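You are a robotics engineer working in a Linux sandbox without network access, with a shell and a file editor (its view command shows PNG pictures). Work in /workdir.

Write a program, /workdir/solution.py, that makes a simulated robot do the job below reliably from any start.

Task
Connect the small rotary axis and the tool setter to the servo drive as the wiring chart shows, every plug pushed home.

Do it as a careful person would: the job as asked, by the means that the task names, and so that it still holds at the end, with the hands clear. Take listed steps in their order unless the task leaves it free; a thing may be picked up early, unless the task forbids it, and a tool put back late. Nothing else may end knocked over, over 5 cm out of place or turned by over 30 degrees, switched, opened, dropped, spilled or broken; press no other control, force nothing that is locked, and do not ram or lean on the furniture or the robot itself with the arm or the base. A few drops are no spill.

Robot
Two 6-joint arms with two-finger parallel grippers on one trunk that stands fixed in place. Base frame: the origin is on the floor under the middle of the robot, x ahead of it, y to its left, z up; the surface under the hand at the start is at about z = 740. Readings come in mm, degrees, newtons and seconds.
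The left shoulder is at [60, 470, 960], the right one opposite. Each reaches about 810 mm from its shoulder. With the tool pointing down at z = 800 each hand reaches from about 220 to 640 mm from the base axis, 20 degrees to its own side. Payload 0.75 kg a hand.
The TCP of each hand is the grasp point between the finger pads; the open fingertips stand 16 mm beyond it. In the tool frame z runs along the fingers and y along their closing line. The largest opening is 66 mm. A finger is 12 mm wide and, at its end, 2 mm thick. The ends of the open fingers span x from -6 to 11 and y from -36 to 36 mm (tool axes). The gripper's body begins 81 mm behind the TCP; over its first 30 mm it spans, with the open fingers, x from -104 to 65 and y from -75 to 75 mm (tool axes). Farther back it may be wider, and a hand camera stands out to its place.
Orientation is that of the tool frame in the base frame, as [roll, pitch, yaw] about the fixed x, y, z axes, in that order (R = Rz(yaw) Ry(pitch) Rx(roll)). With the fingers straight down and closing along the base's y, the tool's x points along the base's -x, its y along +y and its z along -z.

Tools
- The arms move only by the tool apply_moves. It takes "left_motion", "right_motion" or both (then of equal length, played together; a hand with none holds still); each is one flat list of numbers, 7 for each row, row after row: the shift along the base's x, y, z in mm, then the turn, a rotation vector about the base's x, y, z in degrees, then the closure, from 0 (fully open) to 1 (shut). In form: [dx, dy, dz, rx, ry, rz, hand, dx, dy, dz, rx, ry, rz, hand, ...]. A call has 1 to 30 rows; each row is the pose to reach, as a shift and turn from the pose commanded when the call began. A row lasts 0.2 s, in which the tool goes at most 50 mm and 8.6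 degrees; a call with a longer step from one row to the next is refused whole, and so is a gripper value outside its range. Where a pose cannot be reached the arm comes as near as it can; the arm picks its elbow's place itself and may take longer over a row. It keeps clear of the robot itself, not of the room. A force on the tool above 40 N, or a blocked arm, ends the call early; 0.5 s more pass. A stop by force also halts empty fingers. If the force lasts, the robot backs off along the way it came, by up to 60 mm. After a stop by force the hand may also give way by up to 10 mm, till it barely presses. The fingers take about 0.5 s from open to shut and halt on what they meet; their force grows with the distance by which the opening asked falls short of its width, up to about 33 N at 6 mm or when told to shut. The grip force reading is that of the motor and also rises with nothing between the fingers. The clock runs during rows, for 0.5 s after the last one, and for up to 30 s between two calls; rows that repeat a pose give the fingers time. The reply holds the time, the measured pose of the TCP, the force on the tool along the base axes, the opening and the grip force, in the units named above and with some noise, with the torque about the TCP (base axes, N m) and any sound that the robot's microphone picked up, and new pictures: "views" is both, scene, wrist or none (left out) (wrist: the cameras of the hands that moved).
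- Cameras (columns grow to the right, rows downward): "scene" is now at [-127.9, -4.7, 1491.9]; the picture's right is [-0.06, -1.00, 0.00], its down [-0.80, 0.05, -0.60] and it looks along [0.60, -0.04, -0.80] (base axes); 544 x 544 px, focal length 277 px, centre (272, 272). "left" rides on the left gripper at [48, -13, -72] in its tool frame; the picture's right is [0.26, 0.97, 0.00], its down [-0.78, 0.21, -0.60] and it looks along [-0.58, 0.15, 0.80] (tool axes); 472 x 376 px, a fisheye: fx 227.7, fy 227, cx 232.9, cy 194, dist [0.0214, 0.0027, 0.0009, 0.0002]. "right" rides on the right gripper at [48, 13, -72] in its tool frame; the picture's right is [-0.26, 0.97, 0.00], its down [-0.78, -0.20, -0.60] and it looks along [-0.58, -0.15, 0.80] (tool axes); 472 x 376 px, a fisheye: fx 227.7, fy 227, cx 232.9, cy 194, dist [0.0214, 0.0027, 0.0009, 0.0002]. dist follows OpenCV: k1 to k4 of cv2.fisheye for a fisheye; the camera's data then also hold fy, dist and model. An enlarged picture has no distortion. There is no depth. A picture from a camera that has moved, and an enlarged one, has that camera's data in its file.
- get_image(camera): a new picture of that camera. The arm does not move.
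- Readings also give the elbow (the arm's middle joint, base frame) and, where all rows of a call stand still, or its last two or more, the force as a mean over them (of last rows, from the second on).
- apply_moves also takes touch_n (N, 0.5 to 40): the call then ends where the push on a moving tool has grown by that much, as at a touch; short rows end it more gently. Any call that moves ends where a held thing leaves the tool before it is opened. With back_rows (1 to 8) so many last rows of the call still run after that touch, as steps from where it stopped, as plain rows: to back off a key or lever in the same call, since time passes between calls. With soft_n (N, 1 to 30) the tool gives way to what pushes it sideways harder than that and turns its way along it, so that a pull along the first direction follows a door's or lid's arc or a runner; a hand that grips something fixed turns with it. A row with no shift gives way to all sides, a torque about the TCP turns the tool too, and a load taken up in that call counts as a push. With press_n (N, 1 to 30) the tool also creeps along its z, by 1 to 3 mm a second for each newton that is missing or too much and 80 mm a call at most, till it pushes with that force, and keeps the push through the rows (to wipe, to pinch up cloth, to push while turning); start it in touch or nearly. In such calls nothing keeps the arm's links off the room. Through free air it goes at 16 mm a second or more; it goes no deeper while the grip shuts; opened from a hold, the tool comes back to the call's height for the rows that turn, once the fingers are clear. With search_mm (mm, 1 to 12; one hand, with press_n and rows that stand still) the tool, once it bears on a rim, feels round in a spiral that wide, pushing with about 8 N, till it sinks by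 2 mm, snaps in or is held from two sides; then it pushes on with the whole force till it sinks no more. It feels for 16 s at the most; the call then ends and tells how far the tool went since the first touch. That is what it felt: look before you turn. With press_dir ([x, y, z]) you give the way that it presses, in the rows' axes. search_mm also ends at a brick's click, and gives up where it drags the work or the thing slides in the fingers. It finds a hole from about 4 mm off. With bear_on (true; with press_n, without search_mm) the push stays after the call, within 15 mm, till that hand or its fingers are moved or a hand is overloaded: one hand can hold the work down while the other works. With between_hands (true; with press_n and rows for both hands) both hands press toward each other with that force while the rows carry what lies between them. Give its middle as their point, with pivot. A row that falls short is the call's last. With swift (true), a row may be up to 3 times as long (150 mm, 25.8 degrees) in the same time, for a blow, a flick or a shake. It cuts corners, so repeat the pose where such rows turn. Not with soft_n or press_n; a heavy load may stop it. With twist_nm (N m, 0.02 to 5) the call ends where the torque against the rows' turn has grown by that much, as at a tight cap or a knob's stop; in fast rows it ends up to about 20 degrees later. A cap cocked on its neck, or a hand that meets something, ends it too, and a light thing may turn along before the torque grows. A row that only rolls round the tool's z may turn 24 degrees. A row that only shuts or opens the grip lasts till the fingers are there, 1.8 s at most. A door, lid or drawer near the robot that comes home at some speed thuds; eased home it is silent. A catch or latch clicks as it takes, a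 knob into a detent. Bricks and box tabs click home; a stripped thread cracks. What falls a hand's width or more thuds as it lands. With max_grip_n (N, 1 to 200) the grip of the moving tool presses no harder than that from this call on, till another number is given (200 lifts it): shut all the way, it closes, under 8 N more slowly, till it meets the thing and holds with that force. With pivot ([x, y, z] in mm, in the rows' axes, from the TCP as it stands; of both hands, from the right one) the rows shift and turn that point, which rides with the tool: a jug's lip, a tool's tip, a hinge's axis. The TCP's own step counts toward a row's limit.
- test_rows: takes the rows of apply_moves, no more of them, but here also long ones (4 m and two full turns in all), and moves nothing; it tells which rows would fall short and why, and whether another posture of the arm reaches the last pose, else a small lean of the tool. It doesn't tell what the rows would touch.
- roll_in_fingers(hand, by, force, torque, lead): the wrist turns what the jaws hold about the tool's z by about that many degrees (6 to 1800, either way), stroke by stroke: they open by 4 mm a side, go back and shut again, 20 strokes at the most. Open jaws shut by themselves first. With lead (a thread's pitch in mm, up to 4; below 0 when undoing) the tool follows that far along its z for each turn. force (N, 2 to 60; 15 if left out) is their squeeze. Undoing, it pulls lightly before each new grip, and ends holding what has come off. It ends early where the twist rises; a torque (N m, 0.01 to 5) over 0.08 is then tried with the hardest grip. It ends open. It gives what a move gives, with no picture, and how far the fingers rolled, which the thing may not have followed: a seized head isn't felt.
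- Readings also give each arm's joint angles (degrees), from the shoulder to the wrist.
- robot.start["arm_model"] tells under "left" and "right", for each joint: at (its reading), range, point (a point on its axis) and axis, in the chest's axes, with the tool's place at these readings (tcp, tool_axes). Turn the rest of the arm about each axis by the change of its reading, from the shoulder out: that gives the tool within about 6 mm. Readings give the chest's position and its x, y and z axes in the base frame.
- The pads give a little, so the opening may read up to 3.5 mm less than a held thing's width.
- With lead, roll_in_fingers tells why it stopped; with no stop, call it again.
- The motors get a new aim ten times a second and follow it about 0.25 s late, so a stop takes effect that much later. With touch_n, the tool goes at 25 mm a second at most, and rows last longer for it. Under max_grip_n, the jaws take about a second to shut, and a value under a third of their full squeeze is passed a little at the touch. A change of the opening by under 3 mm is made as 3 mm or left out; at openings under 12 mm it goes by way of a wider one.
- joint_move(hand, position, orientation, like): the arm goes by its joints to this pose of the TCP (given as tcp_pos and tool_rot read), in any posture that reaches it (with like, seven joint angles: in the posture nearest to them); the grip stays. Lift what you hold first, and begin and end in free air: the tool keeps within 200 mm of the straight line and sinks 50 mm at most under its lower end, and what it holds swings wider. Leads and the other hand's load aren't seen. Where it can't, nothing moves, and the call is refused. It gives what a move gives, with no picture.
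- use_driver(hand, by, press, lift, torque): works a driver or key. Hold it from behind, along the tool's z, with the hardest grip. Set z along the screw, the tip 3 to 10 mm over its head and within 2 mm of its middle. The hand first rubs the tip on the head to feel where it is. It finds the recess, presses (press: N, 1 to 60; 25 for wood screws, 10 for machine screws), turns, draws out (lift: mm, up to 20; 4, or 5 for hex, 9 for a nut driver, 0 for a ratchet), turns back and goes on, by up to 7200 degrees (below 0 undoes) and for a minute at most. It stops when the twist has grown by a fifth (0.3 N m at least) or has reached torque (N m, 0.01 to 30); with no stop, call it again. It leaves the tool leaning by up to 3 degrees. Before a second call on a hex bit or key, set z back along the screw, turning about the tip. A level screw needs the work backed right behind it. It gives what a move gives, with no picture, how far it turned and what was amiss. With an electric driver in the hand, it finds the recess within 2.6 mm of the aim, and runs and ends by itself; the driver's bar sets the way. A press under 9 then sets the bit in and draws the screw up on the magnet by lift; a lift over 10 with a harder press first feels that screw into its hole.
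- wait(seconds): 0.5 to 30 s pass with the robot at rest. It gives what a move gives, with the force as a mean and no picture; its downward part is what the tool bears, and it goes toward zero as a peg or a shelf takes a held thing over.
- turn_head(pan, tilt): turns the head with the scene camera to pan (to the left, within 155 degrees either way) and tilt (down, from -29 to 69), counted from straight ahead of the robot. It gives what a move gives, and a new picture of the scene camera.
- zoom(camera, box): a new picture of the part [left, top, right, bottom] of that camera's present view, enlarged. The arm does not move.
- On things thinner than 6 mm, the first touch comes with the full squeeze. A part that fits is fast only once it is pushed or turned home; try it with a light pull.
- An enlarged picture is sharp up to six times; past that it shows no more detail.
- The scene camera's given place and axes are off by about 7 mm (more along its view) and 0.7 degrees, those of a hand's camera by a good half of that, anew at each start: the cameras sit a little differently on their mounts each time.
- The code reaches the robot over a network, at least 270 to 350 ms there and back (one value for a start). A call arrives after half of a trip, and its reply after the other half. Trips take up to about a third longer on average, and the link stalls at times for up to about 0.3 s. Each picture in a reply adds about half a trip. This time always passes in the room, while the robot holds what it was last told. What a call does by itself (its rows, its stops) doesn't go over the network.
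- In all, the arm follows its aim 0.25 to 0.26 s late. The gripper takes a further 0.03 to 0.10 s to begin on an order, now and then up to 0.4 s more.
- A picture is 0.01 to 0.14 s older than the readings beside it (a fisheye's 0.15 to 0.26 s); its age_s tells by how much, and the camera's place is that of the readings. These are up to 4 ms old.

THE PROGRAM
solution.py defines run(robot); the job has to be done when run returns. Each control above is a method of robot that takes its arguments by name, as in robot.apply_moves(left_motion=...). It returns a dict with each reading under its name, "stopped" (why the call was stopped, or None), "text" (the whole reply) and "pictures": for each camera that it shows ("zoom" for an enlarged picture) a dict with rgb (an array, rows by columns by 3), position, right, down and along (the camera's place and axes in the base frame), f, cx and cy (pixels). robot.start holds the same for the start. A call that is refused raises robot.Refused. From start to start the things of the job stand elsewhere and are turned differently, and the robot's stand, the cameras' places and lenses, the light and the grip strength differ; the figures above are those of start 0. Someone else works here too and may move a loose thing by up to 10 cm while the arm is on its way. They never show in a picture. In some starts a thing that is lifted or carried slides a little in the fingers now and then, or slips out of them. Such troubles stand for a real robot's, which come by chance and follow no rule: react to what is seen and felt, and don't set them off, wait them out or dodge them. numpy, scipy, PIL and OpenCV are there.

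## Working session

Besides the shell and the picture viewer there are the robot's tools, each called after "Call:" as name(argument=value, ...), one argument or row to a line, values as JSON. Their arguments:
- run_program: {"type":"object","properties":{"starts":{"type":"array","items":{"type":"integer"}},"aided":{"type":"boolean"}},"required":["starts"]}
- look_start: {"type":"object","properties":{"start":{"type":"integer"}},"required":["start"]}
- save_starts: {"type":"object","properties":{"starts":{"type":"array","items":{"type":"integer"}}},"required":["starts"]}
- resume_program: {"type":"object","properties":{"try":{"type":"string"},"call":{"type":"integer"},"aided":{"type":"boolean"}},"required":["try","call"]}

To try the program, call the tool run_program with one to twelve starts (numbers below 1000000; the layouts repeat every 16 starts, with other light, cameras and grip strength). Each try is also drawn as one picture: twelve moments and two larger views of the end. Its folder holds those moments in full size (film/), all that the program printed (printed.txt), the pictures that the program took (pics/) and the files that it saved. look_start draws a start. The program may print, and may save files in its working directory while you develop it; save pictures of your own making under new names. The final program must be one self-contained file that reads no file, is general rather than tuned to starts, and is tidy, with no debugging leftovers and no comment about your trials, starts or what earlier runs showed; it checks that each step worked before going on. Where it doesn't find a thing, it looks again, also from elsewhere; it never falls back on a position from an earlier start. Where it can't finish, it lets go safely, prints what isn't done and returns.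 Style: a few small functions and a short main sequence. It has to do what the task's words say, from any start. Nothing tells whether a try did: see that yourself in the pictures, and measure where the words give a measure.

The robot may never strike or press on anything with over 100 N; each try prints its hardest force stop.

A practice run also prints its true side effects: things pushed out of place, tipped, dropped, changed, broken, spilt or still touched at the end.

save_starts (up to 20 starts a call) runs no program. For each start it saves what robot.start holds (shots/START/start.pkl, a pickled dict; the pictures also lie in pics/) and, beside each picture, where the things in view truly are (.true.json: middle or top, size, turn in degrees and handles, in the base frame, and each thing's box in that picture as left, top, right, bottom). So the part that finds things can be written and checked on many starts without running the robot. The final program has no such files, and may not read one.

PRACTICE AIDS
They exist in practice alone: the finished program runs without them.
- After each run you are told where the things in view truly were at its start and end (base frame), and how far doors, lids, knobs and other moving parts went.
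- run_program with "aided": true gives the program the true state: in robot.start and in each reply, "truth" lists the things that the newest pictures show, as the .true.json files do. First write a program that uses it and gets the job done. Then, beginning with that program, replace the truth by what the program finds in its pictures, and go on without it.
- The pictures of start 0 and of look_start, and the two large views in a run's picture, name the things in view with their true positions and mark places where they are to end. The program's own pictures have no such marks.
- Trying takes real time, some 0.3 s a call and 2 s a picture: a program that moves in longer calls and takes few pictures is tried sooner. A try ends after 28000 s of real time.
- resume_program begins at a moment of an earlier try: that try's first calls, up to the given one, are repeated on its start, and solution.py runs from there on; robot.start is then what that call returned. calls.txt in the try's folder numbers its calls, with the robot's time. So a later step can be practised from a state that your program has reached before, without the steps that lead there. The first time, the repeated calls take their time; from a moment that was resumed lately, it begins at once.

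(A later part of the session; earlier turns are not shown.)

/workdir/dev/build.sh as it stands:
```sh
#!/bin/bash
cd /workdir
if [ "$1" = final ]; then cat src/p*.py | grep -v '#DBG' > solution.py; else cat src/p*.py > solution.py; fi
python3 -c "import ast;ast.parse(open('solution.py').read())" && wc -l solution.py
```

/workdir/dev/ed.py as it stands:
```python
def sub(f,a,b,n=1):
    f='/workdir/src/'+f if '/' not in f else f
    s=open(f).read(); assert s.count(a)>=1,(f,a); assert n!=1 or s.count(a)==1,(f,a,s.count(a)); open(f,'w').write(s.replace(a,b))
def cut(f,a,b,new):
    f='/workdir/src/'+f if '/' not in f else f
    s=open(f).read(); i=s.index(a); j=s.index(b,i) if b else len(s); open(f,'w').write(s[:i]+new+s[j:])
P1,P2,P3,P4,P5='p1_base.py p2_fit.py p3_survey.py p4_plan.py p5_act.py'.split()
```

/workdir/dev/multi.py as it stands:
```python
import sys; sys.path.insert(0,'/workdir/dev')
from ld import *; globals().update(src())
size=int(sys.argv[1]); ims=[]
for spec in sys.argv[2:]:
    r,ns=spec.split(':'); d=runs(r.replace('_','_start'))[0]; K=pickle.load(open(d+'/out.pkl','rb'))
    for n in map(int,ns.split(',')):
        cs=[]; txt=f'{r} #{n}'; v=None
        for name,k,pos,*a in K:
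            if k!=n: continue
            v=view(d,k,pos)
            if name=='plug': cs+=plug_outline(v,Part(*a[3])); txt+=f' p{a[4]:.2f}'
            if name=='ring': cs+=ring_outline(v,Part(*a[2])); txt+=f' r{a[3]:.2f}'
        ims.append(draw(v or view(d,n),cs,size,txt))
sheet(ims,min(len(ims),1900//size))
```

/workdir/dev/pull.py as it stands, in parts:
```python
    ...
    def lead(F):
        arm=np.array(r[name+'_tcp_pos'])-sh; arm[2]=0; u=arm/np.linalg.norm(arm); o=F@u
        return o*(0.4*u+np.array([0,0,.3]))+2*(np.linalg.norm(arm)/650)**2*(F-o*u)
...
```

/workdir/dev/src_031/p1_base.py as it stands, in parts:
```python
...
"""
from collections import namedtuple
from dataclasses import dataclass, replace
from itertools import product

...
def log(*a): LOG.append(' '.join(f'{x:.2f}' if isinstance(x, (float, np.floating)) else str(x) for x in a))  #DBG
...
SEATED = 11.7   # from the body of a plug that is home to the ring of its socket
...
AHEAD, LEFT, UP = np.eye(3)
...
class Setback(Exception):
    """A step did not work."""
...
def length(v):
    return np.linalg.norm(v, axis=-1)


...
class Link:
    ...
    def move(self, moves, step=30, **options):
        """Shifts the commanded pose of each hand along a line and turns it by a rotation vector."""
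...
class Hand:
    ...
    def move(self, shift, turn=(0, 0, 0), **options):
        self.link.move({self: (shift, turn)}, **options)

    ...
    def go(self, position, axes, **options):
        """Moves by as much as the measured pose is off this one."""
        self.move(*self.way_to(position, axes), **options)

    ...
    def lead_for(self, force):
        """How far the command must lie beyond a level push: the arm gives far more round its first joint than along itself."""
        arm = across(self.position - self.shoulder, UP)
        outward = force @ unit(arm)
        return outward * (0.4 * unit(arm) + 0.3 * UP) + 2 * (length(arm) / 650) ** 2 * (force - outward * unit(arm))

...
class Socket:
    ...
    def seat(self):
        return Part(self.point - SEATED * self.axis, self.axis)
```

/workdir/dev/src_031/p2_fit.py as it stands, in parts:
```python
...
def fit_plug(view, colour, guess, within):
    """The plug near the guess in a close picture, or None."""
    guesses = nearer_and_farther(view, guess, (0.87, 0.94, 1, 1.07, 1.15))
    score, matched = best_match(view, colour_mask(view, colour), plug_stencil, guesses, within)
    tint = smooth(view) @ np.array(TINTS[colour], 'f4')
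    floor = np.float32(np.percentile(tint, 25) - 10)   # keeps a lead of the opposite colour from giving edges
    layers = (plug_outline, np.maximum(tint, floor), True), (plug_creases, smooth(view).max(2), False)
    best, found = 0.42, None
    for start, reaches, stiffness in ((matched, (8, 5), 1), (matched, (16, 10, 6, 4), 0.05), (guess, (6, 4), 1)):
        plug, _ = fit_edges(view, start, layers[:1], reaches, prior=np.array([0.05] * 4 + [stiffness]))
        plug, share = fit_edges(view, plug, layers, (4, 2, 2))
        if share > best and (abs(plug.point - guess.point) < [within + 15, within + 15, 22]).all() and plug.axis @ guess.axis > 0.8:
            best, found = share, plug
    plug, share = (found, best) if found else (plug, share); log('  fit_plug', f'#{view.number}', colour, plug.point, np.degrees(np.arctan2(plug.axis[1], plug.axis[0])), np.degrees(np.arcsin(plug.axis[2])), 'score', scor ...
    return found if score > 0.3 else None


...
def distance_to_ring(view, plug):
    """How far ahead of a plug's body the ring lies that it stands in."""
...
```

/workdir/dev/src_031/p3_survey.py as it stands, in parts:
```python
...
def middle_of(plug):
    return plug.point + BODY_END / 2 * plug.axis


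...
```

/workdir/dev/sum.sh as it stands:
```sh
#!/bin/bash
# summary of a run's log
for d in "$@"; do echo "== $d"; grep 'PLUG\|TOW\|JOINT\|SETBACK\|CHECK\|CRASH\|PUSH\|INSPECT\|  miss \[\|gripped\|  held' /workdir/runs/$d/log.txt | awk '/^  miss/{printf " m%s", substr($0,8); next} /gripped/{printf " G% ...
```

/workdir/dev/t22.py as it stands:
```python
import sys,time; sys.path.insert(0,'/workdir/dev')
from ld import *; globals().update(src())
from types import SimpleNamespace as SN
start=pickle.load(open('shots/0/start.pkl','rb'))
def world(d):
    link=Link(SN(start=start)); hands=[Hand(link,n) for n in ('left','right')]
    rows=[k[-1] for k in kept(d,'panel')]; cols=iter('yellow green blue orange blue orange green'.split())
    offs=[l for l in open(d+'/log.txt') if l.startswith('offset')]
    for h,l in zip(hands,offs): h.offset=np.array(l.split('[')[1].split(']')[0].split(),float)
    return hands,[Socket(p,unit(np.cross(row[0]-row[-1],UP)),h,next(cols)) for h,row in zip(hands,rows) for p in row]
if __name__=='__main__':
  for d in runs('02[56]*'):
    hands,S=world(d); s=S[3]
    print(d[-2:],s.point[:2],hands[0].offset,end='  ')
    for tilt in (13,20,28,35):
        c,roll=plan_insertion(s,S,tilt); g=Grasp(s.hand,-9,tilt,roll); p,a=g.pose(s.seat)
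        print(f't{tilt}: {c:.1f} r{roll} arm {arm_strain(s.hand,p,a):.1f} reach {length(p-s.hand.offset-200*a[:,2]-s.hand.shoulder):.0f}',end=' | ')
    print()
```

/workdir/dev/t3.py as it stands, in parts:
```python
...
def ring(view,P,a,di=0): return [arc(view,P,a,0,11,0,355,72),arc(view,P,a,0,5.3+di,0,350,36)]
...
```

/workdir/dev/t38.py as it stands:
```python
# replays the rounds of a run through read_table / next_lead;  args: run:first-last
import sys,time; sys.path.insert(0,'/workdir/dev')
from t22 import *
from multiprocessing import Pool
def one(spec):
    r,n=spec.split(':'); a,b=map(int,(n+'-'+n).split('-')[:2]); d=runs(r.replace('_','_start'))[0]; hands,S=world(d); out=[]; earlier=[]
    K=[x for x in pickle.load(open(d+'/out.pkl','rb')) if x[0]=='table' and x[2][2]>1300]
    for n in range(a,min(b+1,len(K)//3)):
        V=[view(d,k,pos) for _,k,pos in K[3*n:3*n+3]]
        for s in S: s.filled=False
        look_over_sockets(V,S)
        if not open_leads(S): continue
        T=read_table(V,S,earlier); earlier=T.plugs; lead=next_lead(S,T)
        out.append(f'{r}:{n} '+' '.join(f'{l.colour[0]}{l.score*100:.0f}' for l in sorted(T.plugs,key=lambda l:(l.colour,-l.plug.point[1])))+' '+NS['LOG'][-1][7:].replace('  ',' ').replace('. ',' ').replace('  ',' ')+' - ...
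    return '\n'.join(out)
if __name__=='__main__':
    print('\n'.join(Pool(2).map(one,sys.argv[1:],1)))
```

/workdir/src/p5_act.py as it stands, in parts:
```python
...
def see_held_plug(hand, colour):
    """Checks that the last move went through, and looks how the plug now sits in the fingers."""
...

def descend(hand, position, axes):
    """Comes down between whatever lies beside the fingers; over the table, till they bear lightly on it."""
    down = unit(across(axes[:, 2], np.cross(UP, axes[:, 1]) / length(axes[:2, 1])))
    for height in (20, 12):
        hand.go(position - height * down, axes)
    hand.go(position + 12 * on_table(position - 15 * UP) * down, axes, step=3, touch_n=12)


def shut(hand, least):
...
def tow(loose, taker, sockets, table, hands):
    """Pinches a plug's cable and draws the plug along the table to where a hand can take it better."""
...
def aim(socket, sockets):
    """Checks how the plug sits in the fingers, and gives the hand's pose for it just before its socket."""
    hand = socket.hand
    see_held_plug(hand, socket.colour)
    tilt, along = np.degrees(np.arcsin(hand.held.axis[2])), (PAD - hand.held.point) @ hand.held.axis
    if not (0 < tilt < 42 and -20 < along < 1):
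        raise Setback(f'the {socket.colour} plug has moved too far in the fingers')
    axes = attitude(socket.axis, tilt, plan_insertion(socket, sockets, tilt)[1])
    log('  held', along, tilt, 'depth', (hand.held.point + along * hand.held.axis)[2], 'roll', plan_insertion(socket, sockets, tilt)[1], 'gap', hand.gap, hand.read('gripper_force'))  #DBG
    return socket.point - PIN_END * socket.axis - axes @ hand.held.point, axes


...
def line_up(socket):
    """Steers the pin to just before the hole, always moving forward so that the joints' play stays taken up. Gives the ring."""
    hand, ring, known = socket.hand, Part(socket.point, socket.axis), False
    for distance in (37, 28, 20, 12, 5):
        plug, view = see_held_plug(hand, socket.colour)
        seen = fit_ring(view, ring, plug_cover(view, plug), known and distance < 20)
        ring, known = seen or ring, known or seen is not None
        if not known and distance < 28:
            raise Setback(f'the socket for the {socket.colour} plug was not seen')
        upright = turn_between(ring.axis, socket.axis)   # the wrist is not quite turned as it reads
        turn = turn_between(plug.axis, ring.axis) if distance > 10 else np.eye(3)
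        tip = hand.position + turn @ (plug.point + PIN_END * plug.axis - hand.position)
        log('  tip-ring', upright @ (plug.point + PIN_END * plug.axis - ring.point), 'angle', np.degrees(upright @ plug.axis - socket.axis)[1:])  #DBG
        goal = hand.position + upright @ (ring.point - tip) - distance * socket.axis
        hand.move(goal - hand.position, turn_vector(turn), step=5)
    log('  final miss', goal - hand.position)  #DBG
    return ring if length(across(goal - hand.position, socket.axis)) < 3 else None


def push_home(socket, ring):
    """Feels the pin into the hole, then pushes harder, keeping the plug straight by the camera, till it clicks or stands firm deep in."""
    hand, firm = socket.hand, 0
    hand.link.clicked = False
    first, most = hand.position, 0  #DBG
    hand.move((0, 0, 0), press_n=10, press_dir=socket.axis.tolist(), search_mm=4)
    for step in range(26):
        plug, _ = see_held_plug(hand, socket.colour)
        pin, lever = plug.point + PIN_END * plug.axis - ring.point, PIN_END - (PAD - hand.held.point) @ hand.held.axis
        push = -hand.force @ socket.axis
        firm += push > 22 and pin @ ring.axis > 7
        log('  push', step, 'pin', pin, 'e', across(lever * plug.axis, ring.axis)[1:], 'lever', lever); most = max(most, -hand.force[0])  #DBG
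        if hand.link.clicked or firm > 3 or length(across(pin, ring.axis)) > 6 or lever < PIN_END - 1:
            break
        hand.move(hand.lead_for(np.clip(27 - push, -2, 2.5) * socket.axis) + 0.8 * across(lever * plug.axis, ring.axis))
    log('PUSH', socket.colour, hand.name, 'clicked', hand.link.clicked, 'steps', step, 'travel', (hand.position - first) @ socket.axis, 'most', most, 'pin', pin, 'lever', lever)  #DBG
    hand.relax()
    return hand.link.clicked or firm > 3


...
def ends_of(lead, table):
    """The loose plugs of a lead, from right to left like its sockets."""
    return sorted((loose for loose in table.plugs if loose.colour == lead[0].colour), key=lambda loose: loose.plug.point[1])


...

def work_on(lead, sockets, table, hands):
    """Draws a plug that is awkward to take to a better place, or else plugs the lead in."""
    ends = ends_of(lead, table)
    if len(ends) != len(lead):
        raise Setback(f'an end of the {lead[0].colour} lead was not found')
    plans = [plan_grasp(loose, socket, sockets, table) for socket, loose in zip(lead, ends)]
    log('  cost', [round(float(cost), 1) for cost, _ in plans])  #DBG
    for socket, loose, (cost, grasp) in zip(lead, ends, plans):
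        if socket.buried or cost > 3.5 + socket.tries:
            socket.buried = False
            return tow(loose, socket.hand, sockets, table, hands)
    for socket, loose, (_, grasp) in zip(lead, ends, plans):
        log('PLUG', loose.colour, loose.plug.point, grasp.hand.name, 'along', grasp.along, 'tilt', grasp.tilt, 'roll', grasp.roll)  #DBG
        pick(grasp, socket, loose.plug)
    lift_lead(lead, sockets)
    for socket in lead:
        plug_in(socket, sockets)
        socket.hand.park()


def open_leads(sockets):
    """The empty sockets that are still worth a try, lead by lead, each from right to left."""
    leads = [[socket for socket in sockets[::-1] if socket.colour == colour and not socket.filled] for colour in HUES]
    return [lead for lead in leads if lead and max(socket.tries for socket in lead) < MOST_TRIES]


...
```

```bash
cd /workdir; python3 - <<'E'
import sys; sys.path.insert(0,'dev')
from ed import *
sub(P1,"from collections import namedtuple\n","from collections import namedtuple\nfrom contextlib import suppress\n")
sub(P2,"(abs(plug.point - guess.point) < [within + 15, within + 15, 22]).all()","(abs(plug.point - guess.point) < [1.4 * within, 1.4 * within, 8 + 0.4 * within]).all()")
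sub(P5,"""        hand.go(position - height * down, axes)
""","""        hand.go(position - height * down, axes)
        if hand.link.reading['stopped'] or length(hand.force) > 18:
            raise Setback(f'something is in the way of the {hand.name} hand')
""")
sub(P5,"""        descend(hand, position, axes)
    if hand.held or""","""        with suppress(Setback):
            descend(hand, position, axes)
    if hand.held or""")
sub(P5,"""    if not (0 < tilt < 42 and -20 < along < 1):
""","""    if not (8 < tilt < 42 and -20 < along < 1 and (hand.held.point + along * hand.held.axis)[2] < 16):
""")
sub(P5,"""        plug, _ = see_held_plug(hand, socket.colour)
        pin, lever""","""        plug, view = see_held_plug(hand, socket.colour)
        pin, lever""")
sub(P5,"firm += push > 22 and pin @ ring.axis > 7","firm += push > 22 and distance_to_ring(view, plug) < SEATED + 0.6")
sub(P5,"log('  push', step, 'pin', pin,","log('  push', step, distance_to_ring(view, plug), 'pin', pin,")
sub(P5,"""    hand = socket.hand
    for way in (-25 * socket.axis, -50 * socket.axis + 50 * UP):
        hand.move(way, step=10)
""",'''    """Draws the held plug straight out, harder if it does not come, and then up and away."""
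    hand, start = socket.hand, socket.hand.position
    hand.move(-25 * socket.axis, step=10)
    if (start - hand.position) @ socket.axis < 8:
        hand.move(hand.lead_for(-10 * socket.axis), step=5)
    hand.move(-50 * socket.axis + 50 * UP, step=10)
''')
sub(P5,'''def work_on(lead, sockets, table, hands):
    """Draws a plug that is awkward to take to a better place, or else plugs the lead in."""
    ends = ends_of(lead, table)
    if len(ends) != len(lead):
        raise Setback(f'an end of the {lead[0].colour} lead was not found')
''','''def in_the_way(lead, sockets, table):
    """The loose plugs of other leads, each with its socket, that would lie right under the plugs of this one."""
    pairs = [pair for other in open_leads(sockets) if other != lead for pair in zip(other, ends_of(other, table))]
    return [(socket, loose) for socket, loose in pairs
            if socket.tries < 2 and min(length(middle_of(loose.plug) - own.seat.point) for own in lead) < 100]


def work_on(lead, sockets, table, hands):
    """Draws a plug that is in the way or awkward to take to a better place, or else plugs the lead in."""
    ends = ends_of(lead, table)
    if len(ends) != len(lead):
        raise Setback(f'an end of the {lead[0].colour} lead was not found')
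    for socket, loose in in_the_way(lead, sockets, table) if len(lead) > 1 else []:
        socket.tries += 1
        log('  in the way')  #DBG
        return tow(loose, socket.hand, sockets, table, hands)
''')
E
dev/build.sh; cat > dev/t43.py <<'E'
import sys,glob,re,numpy as np
R=[]
for d in sorted(sum([glob.glob('/workdir/runs/'+p) for p in sys.argv[1:]],[])):
    L=[l for l in open(d+'/log.txt') if ' t: ' in l or 'miss [' in l or l.startswith('  cable')]
    for i,l in enumerate(L):
        js=[i-3,i-2] if l.startswith('  miss') else [i+1,i+2] if l.startswith('  cable') and L[i-2].startswith('  cable') else []
        for j in js:
            if 'F [' in L[j]:
                F=np.array(L[j].split('F [')[1].split(']')[0].split(),float); R.append(np.linalg.norm(F))
                if R[-1]>11: print(d[-11:],L[j][:130].strip())
print(len(R),np.percentile(R,[50,90,99]))
E
python3 dev/t43.py '027*' '030*' '031*'; sed -i 's/+.-> .+lead\[0\].colour/&/; s/^        out.append(\(.*\))$/        out.append(\1+"  WAY "+str([l.colour for s,l in in_the_way(lead,S,T)] if len(lead)>1 else ""))/' dev/t38.py; python3 dev/t38.py 031_{49,51,52,53,54,55,56,57,58,60,62,63}:0-6 030_{48,50,59,61}:0-5 | grep "WAY \['"
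```

```text
1244 solution.py
030_start63 r t: 720.3 by [0. 0. 0.] [0. 0. 0.] p [531.3 -78.5 794.5] F [-14.8  -2.    9.4] gap 27.30 0.00
031_start54 r t: 373.8 by [ 21.2 -19.7 -27. ] [-0.6  0.5 -0.8] p [ 432.3 -214.7  768.9] F [-22.6   1.8  19.6] gap 26.30 0.10
031_start54 r t: 375.0 by [ 11.8 -15.5 -14.9] [-0.5 -0.  -0.3] p [ 433.3 -216.5  760.6] F [-6.9 -2.3  9.8] gap 26.60 0.00 stopped in row 1
588 [3.60624452 5.06247198 6.48566877]
031_54:2 b103 b101 g103 g102 o98 o99 green [0 2 1 0 0.3] blue [0 2 1 0 0.8] orange [0 2 1 0 0.9] -> green  WAY ['blue']
031_57:2 b101 b103 g103 g103 o100 o101 green [0 2 1 0 0.3] blue [0 2 0 1 0.5] orange [0 2 1 0 0.8] -> blue  WAY ['green']
031_57:3 b92 b104 g104 g103 o100 o101 green [0 2 1 0 0.8] blue [0 2 1 0 0.5] orange [0 2 1 0 0.8] -> blue  WAY ['green']
031_57:4 b91 b93 g104 g102 o100 o101 green [0 2 1 0 0.6] blue [0 2 1 0 0.5] orange [0 2 1 0 0.8] -> blue  WAY ['green']
031_63:5 b103 b101 g102 g102 o96 o96 green [0 2 1 1 0.2] blue [0 2 1 0 0.7] orange [0 2 1 0 0.8] -> blue  WAY ['green']
030_48:2 b103 b103 g101 g101 o104 o102 green [0 2 1 0 1.3] blue [0 2 0 1 2.9] orange [0 2 1 0 0.] -> blue  WAY ['orange']
030_48:3 b103 b103 g101 g102 o104 o102 green [0 2 1 0 1.3] blue [0 2 0 1 2.9] orange [0 2 1 0 0.] -> blue  WAY ['orange']
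030_48:4 b89 b103 g103 g103 o101 o101 green [0 2 1 0 1.9] blue [0 2 1 0 2.9] orange [0 2 1 0 0.1] -> orange  WAY ['blue']
030_59:2 b101 b101 g104 g104 o101 o99 green [0 2 1 0 1.] blue [0 2 1 0 0.7] orange [0 2 1 0 1.] -> blue  WAY ['green']
030_61:1 b101 b102 g104 g104 o90 o103 green [0 2 1 0 1.2] blue [0 2 0 0 0.6] orange [0 2 1 0 0.4] -> blue  WAY ['orange']
```

Call:
run_program(
  starts=[64,70,73,75,77,79,66,68,69,71,74,72],
  aided=true,
)

```text
start 64: the program ran to its end; ended at 818 s after 547 calls; force stops 0; side effects: none; picture: runs/033_start64/film.png
truly, at the start (base frame, mm): orange lead middle [417.0, -2.0, 744.0]; orange plug middle [360.0, 233.0, 748.0], turned 15.0 degrees; orange plug middle [478.0, -234.0, 748.0], turned 8.0 degrees; green lead middle [337.0, -83.0, 743.0]; green plug middle [323.0, 159.0, 748.0], turned 3.0 degrees; green plug middle [352.0, -325.0, 748.0], turned 3.0 degrees; blue lead middle [453.0, -103.0, 743.0]; blue plug middle [460.0, 137.0, 748.0], turned 4.0 degrees; blue plug middle [448.0, -342.0, 748.0], turned 2.0 degrees; yellow lead middle [455.0, 131.0, 744.0]; yellow plug middle [472.0, -29.0, 751.0], turned 66.0 degrees; wiring chart middle [715.0, -112.0, 873.0], turned -90.0 degrees
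truly, at the end (base frame, mm): orange lead middle [451.0, -126.0, 757.0]; orange plug middle [487.0, -70.0, 787.0], turned -90.0 degrees; orange plug middle [487.0, -261.0, 788.0], turned 92.0 degrees; green lead middle [415.0, -152.0, 763.0]; green plug middle [487.0, 36.0, 788.0], turned -87.0 degrees; green plug middle [487.0, -314.0, 788.0], turned 90.0 degrees; blue lead middle [381.0, -117.0, 760.0]; blue plug middle [487.0, -15.0, 788.0], turned -94.0 degrees; blue plug middle [487.0, -206.0, 788.0], turned -98.0 degrees; yellow lead middle [438.0, 177.0, 755.0]; yellow plug middle [487.0, 91.0, 788.0], turned 87.0 degrees; stepped top jaw middle [343.0, 445.0, 760.0], turned 3.0 degrees; master jaw middle [335.0, 530.0, 759.0], turned -6.0 degrees; stepped top jaw middle [428.0, 445.0, 760.0], turned -4.0 degrees; master jaw middle [420.0, 530.0, 759.0], turned 7.0 degrees; stepped top jaw middle [513.0, 446.0, 760.0], turned 9.0 degrees
the socket for the yellow plug was not seen
the right hand did not get a grip
All seven plugs are home.

start 70: the program ran to its end; ended at 642 s after 382 calls; force stops 0; side effects: none; picture: runs/033_start70/film.png
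truly, at the start (base frame, mm): orange lead middle [261.0, 52.0, 743.0]; orange plug middle [271.0, 294.0, 748.0], turned -2.0 degrees; orange plug middle [250.0, -190.0, 748.0], turned -2.0 degrees; green lead middle [406.0, 123.0, 744.0]; green plug middle [374.0, 355.0, 748.0], turned 11.0 degrees; green plug middle [467.0, -96.0, 748.0], turned 22.0 degrees; blue lead middle [418.0, -38.0, 744.0]; blue plug middle [385.0, 188.0, 748.0], turned -18.0 degrees; blue plug middle [472.0, -269.0, 748.0], turned 11.0 degrees; yellow lead middle [454.0, 250.0, 744.0]; yellow plug middle [490.0, 102.0, 748.0], turned 23.0 degrees; wiring chart middle [735.0, 9.0, 873.0], turned -89.0 degrees; stepped top jaw middle [343.0, 545.0, 760.0], turned 3.0 degrees; stepped top jaw middle [428.0, 545.0, 760.0], turned -4.0 degrees
truly, at the end (base frame, mm): orange lead middle [367.0, -76.0, 759.0]; orange plug middle [486.0, 30.0, 789.0], turned -97.0 degrees; orange plug middle [487.0, -160.0, 788.0], turned 86.0 degrees; green lead middle [406.0, -38.0, 760.0]; green plug middle [486.0, 138.0, 788.0], turned -92.0 degrees; green plug middle [487.0, -214.0, 789.0], turned 85.0 degrees; blue lead middle [401.0, 7.0, 762.0]; blue plug middle [487.0, 83.0, 789.0], turned -98.0 degrees; blue plug middle [487.0, -106.0, 788.0], turned 89.0 degrees; yellow lead middle [431.0, 267.0, 755.0]; yellow plug middle [487.0, 191.0, 789.0], turned 88.0 degrees; stepped top jaw middle [343.0, 545.0, 760.0], turned 3.0 degrees; rest pad middle [377.0, -627.0, 761.0], turned -90.0 degrees; locating pin middle [423.0, -627.0, 769.0], turned -90.0 degrees; stepped top jaw middle [428.0, 545.0, 760.0], turned -4.0 degrees; heel post middle [377.0, -669.0, 771.0], turned -90.0 degrees
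All seven plugs are home.

start 73: the program ran to its end; ended at 718 s after 424 calls; force stops 0; side effects: none; picture: runs/033_start73/film.png
truly, at the start (base frame, mm): orange lead middle [261.0, 28.0, 743.0]; orange plug middle [272.0, 270.0, 748.0], turned -3.0 degrees; orange plug middle [250.0, -214.0, 748.0], turned -3.0 degrees; green lead middle [404.0, 100.0, 744.0]; green plug middle [359.0, 333.0, 748.0], turned 18.0 degrees; green plug middle [456.0, -130.0, 748.0], turned 12.0 degrees; blue lead middle [414.0, -4.0, 743.0]; blue plug middle [407.0, 232.0, 748.0], turned 8.0 degrees; blue plug middle [399.0, -242.0, 748.0], turned 0.0 degrees; yellow lead middle [467.0, 195.0, 744.0]; yellow plug middle [448.0, 23.0, 748.0], turned -6.0 degrees
truly, at the end (base frame, mm): orange lead middle [367.0, -68.0, 761.0]; orange plug middle [487.0, 29.0, 789.0], turned -101.0 degrees; orange plug middle [487.0, -160.0, 788.0], turned 112.0 degrees; green lead middle [400.0, -42.0, 765.0]; green plug middle [487.0, 137.0, 789.0], turned -98.0 degrees; green plug middle [487.0, -214.0, 787.0], turned 98.0 degrees; blue lead middle [372.0, -36.0, 757.0]; blue plug middle [487.0, 83.0, 789.0], turned -91.0 degrees; blue plug middle [487.0, -106.0, 788.0], turned 92.0 degrees; yellow lead middle [433.0, 265.0, 752.0]; yellow plug middle [487.0, 191.0, 788.0], turned 91.0 degrees; stepped top jaw middle [343.0, 545.0, 760.0], turned 3.0 degrees; master jaw middle [335.0, 630.0, 759.0], turned -6.0 degrees; stepped top jaw middle [428.0, 545.0, 760.0], turned -4.0 degrees; rest pad middle [377.0, -627.0, 761.0], turned -90.0 degrees; heel post middle [377.0, -669.0, 771.0], turned -90.0 degrees
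the blue plug is not where it was
All seven plugs are home.

start 75: the program ran to its end; ended at 910 s after 479 calls; force stops 0; side effects: none; picture: runs/033_start75/film.png
truly, at the start (base frame, mm): orange lead middle [347.0, 172.0, 743.0]; orange plug middle [340.0, 414.0, 748.0], turned 2.0 degrees; orange plug middle [354.0, -71.0, 748.0], turned 2.0 degrees; green lead middle [479.0, 166.0, 743.0]; green plug middle [469.0, 407.0, 748.0], turned 3.0 degrees; green plug middle [497.0, -73.0, 748.0], turned 8.0 degrees; blue lead middle [437.0, 76.0, 743.0]; blue plug middle [371.0, 311.0, 748.0], turned 16.0 degrees; blue plug middle [503.0, -159.0, 748.0], turned 20.0 degrees; yellow lead middle [509.0, 273.0, 747.0]; yellow plug middle [542.0, 116.0, 748.0], turned 15.0 degrees
truly, at the end (base frame, mm): orange lead middle [413.0, -20.0, 760.0]; orange plug middle [536.0, 80.0, 788.0], turned -93.0 degrees; orange plug middle [536.0, -110.0, 788.0], turned 91.0 degrees; green lead middle [457.0, 16.0, 757.0]; green plug middle [537.0, 187.0, 789.0], turned -91.0 degrees; green plug middle [537.0, -164.0, 788.0], turned -86.0 degrees; blue lead middle [415.0, 27.0, 761.0]; blue plug middle [537.0, 133.0, 788.0], turned -93.0 degrees; blue plug middle [537.0, -56.0, 788.0], turned 91.0 degrees; yellow lead middle [492.0, 257.0, 747.0]; yellow plug middle [427.0, 104.0, 749.0], turned -56.0 degrees; stepped top jaw middle [393.0, 595.0, 760.0], turned 3.0 degrees; rest pad middle [427.0, -577.0, 761.0], turned -90.0 degrees; heel post middle [427.0, -619.0, 771.0], turned -90.0 degrees; locating pin middle [473.0, -577.0, 769.0], turned -90.0 degrees; stepped top jaw middle [478.0, 595.0, 760.0], turned -4.0 degrees
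the yellow plug is not where it was
the left hand did not get a grip
the yellow plug is not where it was
the yellow plug is not where it was
the yellow cable is not where it was
the yellow plug is not where it was
the yellow plug is not where it was
the yellow cable is not where it was
the yellow plug is not where it was
the yellow plug is not where it was
the left hand did not get a grip
Not done: socket 1 from the left (yellow)

start 77: the program ran to its end; ended at 660 s after 393 calls; force stops 0; side effects: none; picture: runs/033_start77/film.png
truly, at the start (base frame, mm): orange lead middle [370.0, 92.0, 744.0]; orange plug middle [367.0, 327.0, 748.0], turned 4.0 degrees; orange plug middle [389.0, -137.0, 748.0], turned 5.0 degrees; green lead middle [314.0, 94.0, 743.0]; green plug middle [319.0, 336.0, 748.0], turned -1.0 degrees; green plug middle [310.0, -149.0, 748.0], turned -1.0 degrees; blue lead middle [358.0, 8.0, 744.0]; blue plug middle [363.0, 245.0, 748.0], turned 0.0 degrees; blue plug middle [350.0, -230.0, 748.0], turned 2.0 degrees; yellow lead middle [406.0, 236.0, 745.0]; yellow plug middle [416.0, 75.0, 748.0], turned 1.0 degrees; wiring chart middle [679.0, 10.0, 873.0], turned -90.0 degrees; stepped top jaw middle [378.0, 545.0, 760.0], turned -4.0 degrees; stepped top jaw middle [293.0, 545.0, 760.0], turned 3.0 degrees; stepped top jaw middle [463.0, 545.0, 760.0], turned 9.0 degrees
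truly, at the end (base frame, mm): orange lead middle [334.0, -61.0, 759.0]; orange plug middle [437.0, 29.0, 788.0], turned -89.0 degrees; orange plug middle [437.0, -160.0, 787.0], turned 97.0 degrees; green lead middle [359.0, -38.0, 769.0]; green plug middle [436.0, 138.0, 789.0], turned -98.0 degrees; green plug middle [437.0, -214.0, 788.0], turned -89.0 degrees; blue lead middle [351.0, -20.0, 758.0]; blue plug middle [437.0, 83.0, 789.0], turned -92.0 degrees; blue plug middle [436.0, -106.0, 788.0], turned 92.0 degrees; yellow lead middle [385.0, 257.0, 751.0]; yellow plug middle [437.0, 191.0, 787.0], turned 94.0 degrees; stepped top jaw middle [293.0, 545.0, 760.0], turned 3.0 degrees; stepped top jaw middle [378.0, 545.0, 760.0], turned -4.0 degrees; rest pad middle [327.0, -627.0, 761.0], turned -90.0 degrees; locating pin middle [373.0, -627.0, 769.0], turned -90.0 degrees; master jaw middle [285.0, 630.0, 759.0], turned -6.0 degrees
the socket for the green plug was not seen
All seven plugs are home.

start 79: the program ran to its end; ended at 677 s after 372 calls; force stops 0; side effects: none; picture: runs/033_start79/film.png
truly, at the start (base frame, mm): orange lead middle [341.0, 65.0, 743.0]; orange plug middle [346.0, 307.0, 748.0], turned -1.0 degrees; orange plug middle [336.0, -178.0, 748.0], turned -1.0 degrees; green lead middle [493.0, 180.0, 743.0]; green plug middle [476.0, 422.0, 748.0], turned 4.0 degrees; green plug middle [507.0, -61.0, 748.0], turned 6.0 degrees; blue lead middle [501.0, -6.0, 744.0]; blue plug middle [458.0, 227.0, 748.0], turned 5.0 degrees; blue plug middle [541.0, -242.0, 748.0], turned 10.0 degrees; yellow lead middle [533.0, 243.0, 744.0]; yellow plug middle [545.0, 72.0, 748.0], turned 0.0 degrees
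truly, at the end (base frame, mm): orange lead middle [417.0, -30.0, 759.0]; orange plug middle [537.0, 79.0, 788.0], turned -87.0 degrees; orange plug middle [537.0, -110.0, 789.0], turned 81.0 degrees; green lead middle [449.0, 9.0, 765.0]; green plug middle [537.0, 186.0, 788.0], turned -88.0 degrees; green plug middle [537.0, -164.0, 789.0], turned 82.0 degrees; blue lead middle [437.0, 35.0, 757.0]; blue plug middle [537.0, 133.0, 787.0], turned -83.0 degrees; blue plug middle [537.0, -56.0, 788.0], turned 82.0 degrees; yellow lead middle [478.0, 309.0, 753.0]; yellow plug middle [536.0, 241.0, 787.0], turned 99.0 degrees; rest pad middle [427.0, -577.0, 761.0], turned -90.0 degrees; heel post middle [427.0, -619.0, 771.0], turned -90.0 degrees; stepped top jaw middle [393.0, 595.0, 760.0], turned 3.0 degrees; locating pin middle [473.0, -577.0, 769.0], turned -90.0 degrees; stepped top jaw middle [478.0, 595.0, 760.0], turned -4.0 degrees
All seven plugs are home.

start 66: the program ran to its end; ended at 606 s after 378 calls; force stops 0; side effects: none; picture: runs/033_start66/film.png
truly, at the start (base frame, mm): orange lead middle [326.0, 118.0, 743.0]; orange plug middle [276.0, 355.0, 748.0], turned 12.0 degrees; orange plug middle [377.0, -119.0, 748.0], turned 12.0 degrees; green lead middle [261.0, -33.0, 743.0]; green plug middle [272.0, 210.0, 748.0], turned -3.0 degrees; green plug middle [250.0, -275.0, 748.0], turned -3.0 degrees; blue lead middle [418.0, -48.0, 743.0]; blue plug middle [416.0, 194.0, 748.0], turned 1.0 degrees; blue plug middle [421.0, -291.0, 748.0], turned 1.0 degrees; yellow lead middle [395.0, 246.0, 744.0]; yellow plug middle [400.0, 91.0, 748.0], turned -1.0 degrees; wiring chart middle [672.0, 58.0, 873.0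], turned -90.0 degrees
truly, at the end (base frame, mm): orange lead middle [321.0, -48.0, 756.0]; orange plug middle [437.0, 30.0, 788.0], turned -94.0 degrees; orange plug middle [437.0, -160.0, 787.0], turned 95.0 degrees; green lead middle [351.0, -42.0, 765.0]; green plug middle [437.0, 137.0, 789.0], turned -98.0 degrees; green plug middle [437.0, -214.0, 788.0], turned 86.0 degrees; blue lead middle [373.0, -45.0, 758.0]; blue plug middle [437.0, 84.0, 788.0], turned -94.0 degrees; blue plug middle [436.0, -107.0, 788.0], turned 94.0 degrees; yellow lead middle [387.0, 273.0, 753.0]; yellow plug middle [437.0, 190.0, 788.0], turned 90.0 degrees; stepped top jaw middle [293.0, 545.0, 760.0], turned 3.0 degrees; rest pad middle [327.0, -627.0, 761.0], turned -90.0 degrees; locating pin middle [373.0, -627.0, 769.0], turned -90.0 degrees; stepped top jaw middle [378.0, 545.0, 760.0], turned -4.0 degrees; heel post middle [327.0, -669.0, 771.0], turned -90.0 degrees
All seven plugs are home.

start 68: the program ran to its end; ended at 623 s after 379 calls; force stops 0; side effects: none; picture: runs/033_start68/film.png
truly, at the start (base frame, mm): orange lead middle [332.0, 29.0, 745.0]; orange plug middle [339.0, 270.0, 749.0], turned -6.0 degrees; orange plug middle [333.0, -210.0, 748.0], turned 0.0 degrees; green lead middle [340.0, 131.0, 743.0]; green plug middle [300.0, 369.0, 748.0], turned 11.0 degrees; green plug middle [378.0, -106.0, 748.0], turned 4.0 degrees; blue lead middle [532.0, 2.0, 743.0]; blue plug middle [537.0, 246.0, 748.0], turned -4.0 degrees; blue plug middle [538.0, -241.0, 748.0], turned 0.0 degrees; yellow lead middle [520.0, 238.0, 744.0]; yellow plug middle [508.0, 65.0, 748.0], turned 8.0 degrees
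truly, at the end (base frame, mm): orange lead middle [417.0, -8.0, 758.0]; orange plug middle [537.0, 79.0, 788.0], turned -88.0 degrees; orange plug middle [537.0, -111.0, 788.0], turned 88.0 degrees; green lead middle [448.0, 8.0, 769.0]; green plug middle [537.0, 186.0, 789.0], turned -93.0 degrees; green plug middle [537.0, -164.0, 787.0], turned -98.0 degrees; blue lead middle [422.0, 33.0, 757.0]; blue plug middle [537.0, 132.0, 787.0], turned -83.0 degrees; blue plug middle [537.0, -57.0, 788.0], turned 85.0 degrees; yellow lead middle [478.0, 301.0, 755.0]; yellow plug middle [536.0, 241.0, 788.0], turned 90.0 degrees; stepped top jaw middle [393.0, 595.0, 760.0], turned 3.0 degrees; rest pad middle [427.0, -577.0, 761.0], turned -90.0 degrees; heel post middle [427.0, -619.0, 771.0], turned -90.0 degrees; locating pin middle [473.0, -577.0, 769.0], turned -90.0 degrees; master jaw middle [385.0, 680.0, 759.0], turned -6.0 degrees
the green plug is not where it was
All seven plugs are home.

start 69: the program ran to its end; ended at 610 s after 381 calls; force stops 0; side effects: none; picture: runs/033_start69/film.png
truly, at the start (base frame, mm): orange lead middle [293.0, 72.0, 743.0]; orange plug middle [298.0, 314.0, 748.0], turned -1.0 degrees; orange plug middle [289.0, -171.0, 748.0], turned -1.0 degrees; green lead middle [382.0, -26.0, 743.0]; green plug middle [327.0, 210.0, 748.0], turned 13.0 degrees; green plug middle [436.0, -262.0, 748.0], turned 13.0 degrees; blue lead middle [480.0, -102.0, 743.0]; blue plug middle [488.0, 140.0, 748.0], turned -2.0 degrees; blue plug middle [472.0, -345.0, 748.0], turned -2.0 degrees; yellow lead middle [446.0, 181.0, 744.0]; yellow plug middle [435.0, 17.0, 748.0], turned -4.0 degrees
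truly, at the end (base frame, mm): orange lead middle [367.0, -129.0, 761.0]; orange plug middle [487.0, -19.0, 788.0], turned -95.0 degrees; orange plug middle [487.0, -210.0, 789.0], turned 84.0 degrees; green lead middle [408.0, -91.0, 758.0]; green plug middle [487.0, 87.0, 789.0], turned -96.0 degrees; green plug middle [486.0, -264.0, 789.0], turned 86.0 degrees; blue lead middle [369.0, -79.0, 761.0]; blue plug middle [487.0, 33.0, 788.0], turned -87.0 degrees; blue plug middle [487.0, -156.0, 788.0], turned 89.0 degrees; yellow lead middle [437.0, 224.0, 751.0]; yellow plug middle [487.0, 141.0, 787.0], turned 96.0 degrees; stepped top jaw middle [343.0, 495.0, 760.0], turned 3.0 degrees; master jaw middle [335.0, 580.0, 759.0], turned -6.0 degrees; stepped top jaw middle [428.0, 495.0, 760.0], turned -4.0 degrees; master jaw middle [420.0, 580.0, 759.0], turned 7.0 degrees; rest pad middle [377.0, -677.0, 761.0], turned -90.0 degrees
a plug was not carried freely: stopped in row 5 (right hand): the held thing left the tool; the commanded pose is now the measured one
All seven plugs are home.

start 71: the program ran to its end; ended at 595 s after 362 calls; force stops 0; side effects: none; picture: runs/033_start71/film.png
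truly, at the start (base frame, mm): orange lead middle [250.0, -103.0, 743.0]; orange plug middle [240.0, 139.0, 748.0], turned 2.0 degrees; orange plug middle [260.0, -345.0, 748.0], turned 2.0 degrees; green lead middle [451.0, -101.0, 743.0]; green plug middle [471.0, 141.0, 748.0], turned -5.0 degrees; green plug middle [430.0, -343.0, 748.0], turned -5.0 degrees; blue lead middle [352.0, -70.0, 743.0]; blue plug middle [316.0, 170.0, 748.0], turned 8.0 degrees; blue plug middle [388.0, -310.0, 748.0], turned 8.0 degrees; yellow lead middle [449.0, 120.0, 744.0]; yellow plug middle [433.0, -47.0, 748.0], turned -1.0 degrees; wiring chart middle [727.0, -32.0, 873.0], turned -93.0 degrees
truly, at the end (base frame, mm): orange lead middle [410.0, -112.0, 764.0]; orange plug middle [487.0, -70.0, 788.0], turned -92.0 degrees; orange plug middle [487.0, -260.0, 788.0], turned 87.0 degrees; green lead middle [413.0, -135.0, 759.0]; green plug middle [487.0, 37.0, 789.0], turned -94.0 degrees; green plug middle [486.0, -314.0, 787.0], turned 94.0 degrees; blue lead middle [380.0, -91.0, 758.0]; blue plug middle [487.0, -16.0, 788.0], turned -93.0 degrees; blue plug middle [487.0, -206.0, 788.0], turned 92.0 degrees; yellow lead middle [436.0, 173.0, 754.0]; yellow plug middle [487.0, 91.0, 789.0], turned 86.0 degrees; stepped top jaw middle [343.0, 445.0, 760.0], turned 3.0 degrees; master jaw middle [335.0, 530.0, 759.0], turned -6.0 degrees; stepped top jaw middle [428.0, 445.0, 760.0], turned -4.0 degrees; master jaw middle [420.0, 530.0, 759.0], turned 7.0 degrees; stepped top jaw middle [513.0, 445.0, 760.0], turned 9.0 degrees
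All seven plugs are home.

start 74: the program ran to its end; ended at 684 s after 401 calls; force stops 0; side effects: none; picture: runs/033_start74/film.png
truly, at the start (base frame, mm): orange lead middle [322.0, 172.0, 743.0]; orange plug middle [389.0, 405.0, 748.0], turned -16.0 degrees; orange plug middle [257.0, -61.0, 748.0], turned -15.0 degrees; green lead middle [326.0, 77.0, 744.0]; green plug middle [323.0, 318.0, 748.0], turned 8.0 degrees; green plug middle [321.0, -165.0, 748.0], turned 0.0 degrees; blue lead middle [418.0, 35.0, 743.0]; blue plug middle [456.0, 275.0, 748.0], turned -9.0 degrees; blue plug middle [381.0, -205.0, 748.0], turned -9.0 degrees; yellow lead middle [463.0, 261.0, 747.0]; yellow plug middle [480.0, 96.0, 748.0], turned 7.0 degrees; wiring chart middle [719.0, 60.0, 873.0], turned -91.0 degrees
truly, at the end (base frame, mm): orange lead middle [367.0, -26.0, 760.0]; orange plug middle [487.0, 79.0, 789.0], turned -101.0 degrees; orange plug middle [487.0, -110.0, 788.0], turned 78.0 degrees; green lead middle [404.0, 9.0, 762.0]; green plug middle [487.0, 187.0, 788.0], turned -92.0 degrees; green plug middle [487.0, -164.0, 788.0], turned 88.0 degrees; blue lead middle [399.0, 28.0, 760.0]; blue plug middle [487.0, 133.0, 789.0], turned -92.0 degrees; blue plug middle [487.0, -56.0, 787.0], turned 94.0 degrees; yellow lead middle [432.0, 318.0, 755.0]; yellow plug middle [487.0, 241.0, 789.0], turned 82.0 degrees; rest pad middle [377.0, -577.0, 761.0], turned -90.0 degrees; heel post middle [377.0, -619.0, 771.0], turned -90.0 degrees; locating pin middle [423.0, -577.0, 769.0], turned -90.0 degrees; stepped top jaw middle [343.0, 595.0, 760.0], turned 3.0 degrees; pin holder middle [400.0, -640.0, 748.0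], turned -90.0 degrees
the labels of the sockets were not found on the chart
All seven plugs are home.

start 72: the program ran to its end; ended at 486 s after 294 calls; force stops 0; side effects: none; picture: runs/033_start72/film.png
truly, at the start (base frame, mm): orange lead middle [277.0, 121.0, 743.0]; orange plug middle [266.0, 363.0, 748.0], turned 3.0 degrees; orange plug middle [287.0, -122.0, 748.0], turned 2.0 degrees; green lead middle [291.0, 12.0, 744.0]; green plug middle [327.0, 250.0, 748.0], turned -9.0 degrees; green plug middle [249.0, -225.0, 748.0], turned -6.0 degrees; blue lead middle [356.0, -28.0, 743.0]; blue plug middle [373.0, 214.0, 748.0], turned -4.0 degrees; blue plug middle [338.0, -270.0, 748.0], turned -4.0 degrees; yellow lead middle [462.0, 220.0, 744.0]; yellow plug middle [464.0, 55.0, 748.0], turned -6.0 degrees
truly, at the end (base frame, mm): orange lead middle [366.0, -79.0, 760.0]; orange plug middle [487.0, 29.0, 789.0], turned -98.0 degrees; orange plug middle [487.0, -161.0, 788.0], turned 91.0 degrees; green lead middle [400.0, -43.0, 765.0]; green plug middle [487.0, 136.0, 789.0], turned -96.0 degrees; green plug middle [487.0, -214.0, 788.0], turned 94.0 degrees; blue lead middle [368.0, -12.0, 756.0]; blue plug middle [487.0, 83.0, 788.0], turned -93.0 degrees; blue plug middle [487.0, -106.0, 788.0], turned 94.0 degrees; yellow lead middle [435.0, 273.0, 754.0]; yellow plug middle [486.0, 191.0, 789.0], turned 87.0 degrees; rest pad middle [377.0, -627.0, 761.0], turned -90.0 degrees; stepped top jaw middle [343.0, 545.0, 760.0], turned 3.0 degrees; heel post middle [377.0, -669.0, 771.0], turned -90.0 degrees; locating pin middle [423.0, -627.0, 769.0], turned -90.0 degrees; stepped top jaw middle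 [428.0, 545.0, 760.0], turned -4.0 degrees
All seven plugs are home.
```

```bash
cd /workdir; dev/sum.sh 033_start75 | cut -c1-170 | head -26; grep -B3 "SETBACK the yellow plug is not" runs/033_start75/log.txt | grep fit_plug | cut -c1-150; python3 dev/multi.py 370 033_75:$(grep -B2 "SETBACK the yellow \(plug\|cable\) is not" runs/033_start75/log.txt | grep -o "#[0-9]*" | tr -d '#' | head -10| paste -sd,)
```

```text
== 033_start75

TOW yellow [542.4 106.2 748.3] left at [533.2 148.9 742. ] -76.50 tilt 15 roll 24 by [-100 64 0] 0.00
TOW green [494.8 -82.9 748.3] left at [477.1 14.4 742. ] -66.47 tilt 30 roll 0 by [-75 0 0] 0.00
PLUG yellow [ 224.3 -134.2 748.3] left along -9 tilt 25 roll -18
SETBACK the yellow plug is not where it was
TOW yellow [ 224.3 -134.2 748.3] left at [225.5 -90.4 742. ] -90.00 tilt 30 roll -30 by [100 128 0] 25.00
SETBACK the left hand did not get a grip
PLUG yellow [ 224.3 -134.2 748.3] left along -9 tilt 25 roll -18
SETBACK the yellow plug is not where it was
PLUG yellow [ 224.3 -134.2 748.3] left along -13 tilt 13 roll -12
SETBACK the yellow plug is not where it was
TOW yellow [ 224.3 -134.2 748.3] left at [226.6 -77.9 742. ] -142.19 tilt 30 roll -6 by [100 128 0] 25.00
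SETBACK the yellow cable is not where it was
PLUG yellow [ 224.3 -134.2 748.3] left along -9 tilt 25 roll -18
SETBACK the yellow plug is not where it was
PLUG yellow [ 224.3 -134.2 748.3] left along -13 tilt 13 roll -12
SETBACK the yellow plug is not where it was
TOW yellow [ 224.3 -134.2 748.3] left at [225.5 -90.4 742. ] -90.00 tilt 15 roll -24 by [100 128 0] 25.00
SETBACK the yellow cable is not where it was
PLUG yellow [ 224.3 -134.2 748.3] left along -9 tilt 25 roll -18
SETBACK the yellow plug is not where it was
PLUG yellow [ 224.3 -134.2 748.3] left along -13 tilt 13 roll -12
SETBACK the yellow plug is not where it was
TOW yellow [ 224.3 -134.2 748.3] left at [226.8 -77.2 742. ] -119.99 tilt 30 roll -18 by [100 128 0] 25.00
SETBACK the left hand did not get a grip
  fit_plug #30 yellow [ 223.3 -130.6  753.9] -94.34 1.89 score 0.52 share 0.08 NONE
  fit_plug #39 yellow [ 226.7 -147.7  732.8] -92.03 9.18 score 0.54 share 0.00 NONE
  fit_plug #43 yellow [ 232.5 -141.8  748.6] -74.74 15.58 score 0.45 share 0.17 NONE
  fit_plug #52 yellow [ 226.9 -131.9  748.9] -89.18 -0.85 score 0.49 share 0.12 NONE
  fit_plug #56 yellow [ 235.6 -153.8  721.9] -82.87 23.23 score 0.47 share 0.14 NONE
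  fit_plug #64 yellow [ 224.2 -128.2  757.5] -91.30 3.25 score 0.49 share 0.10 NONE
  fit_plug #68 yellow [ 226.9 -140.7  742.3] -87.19 1.82 score 0.47 share 0.14 NONE
```

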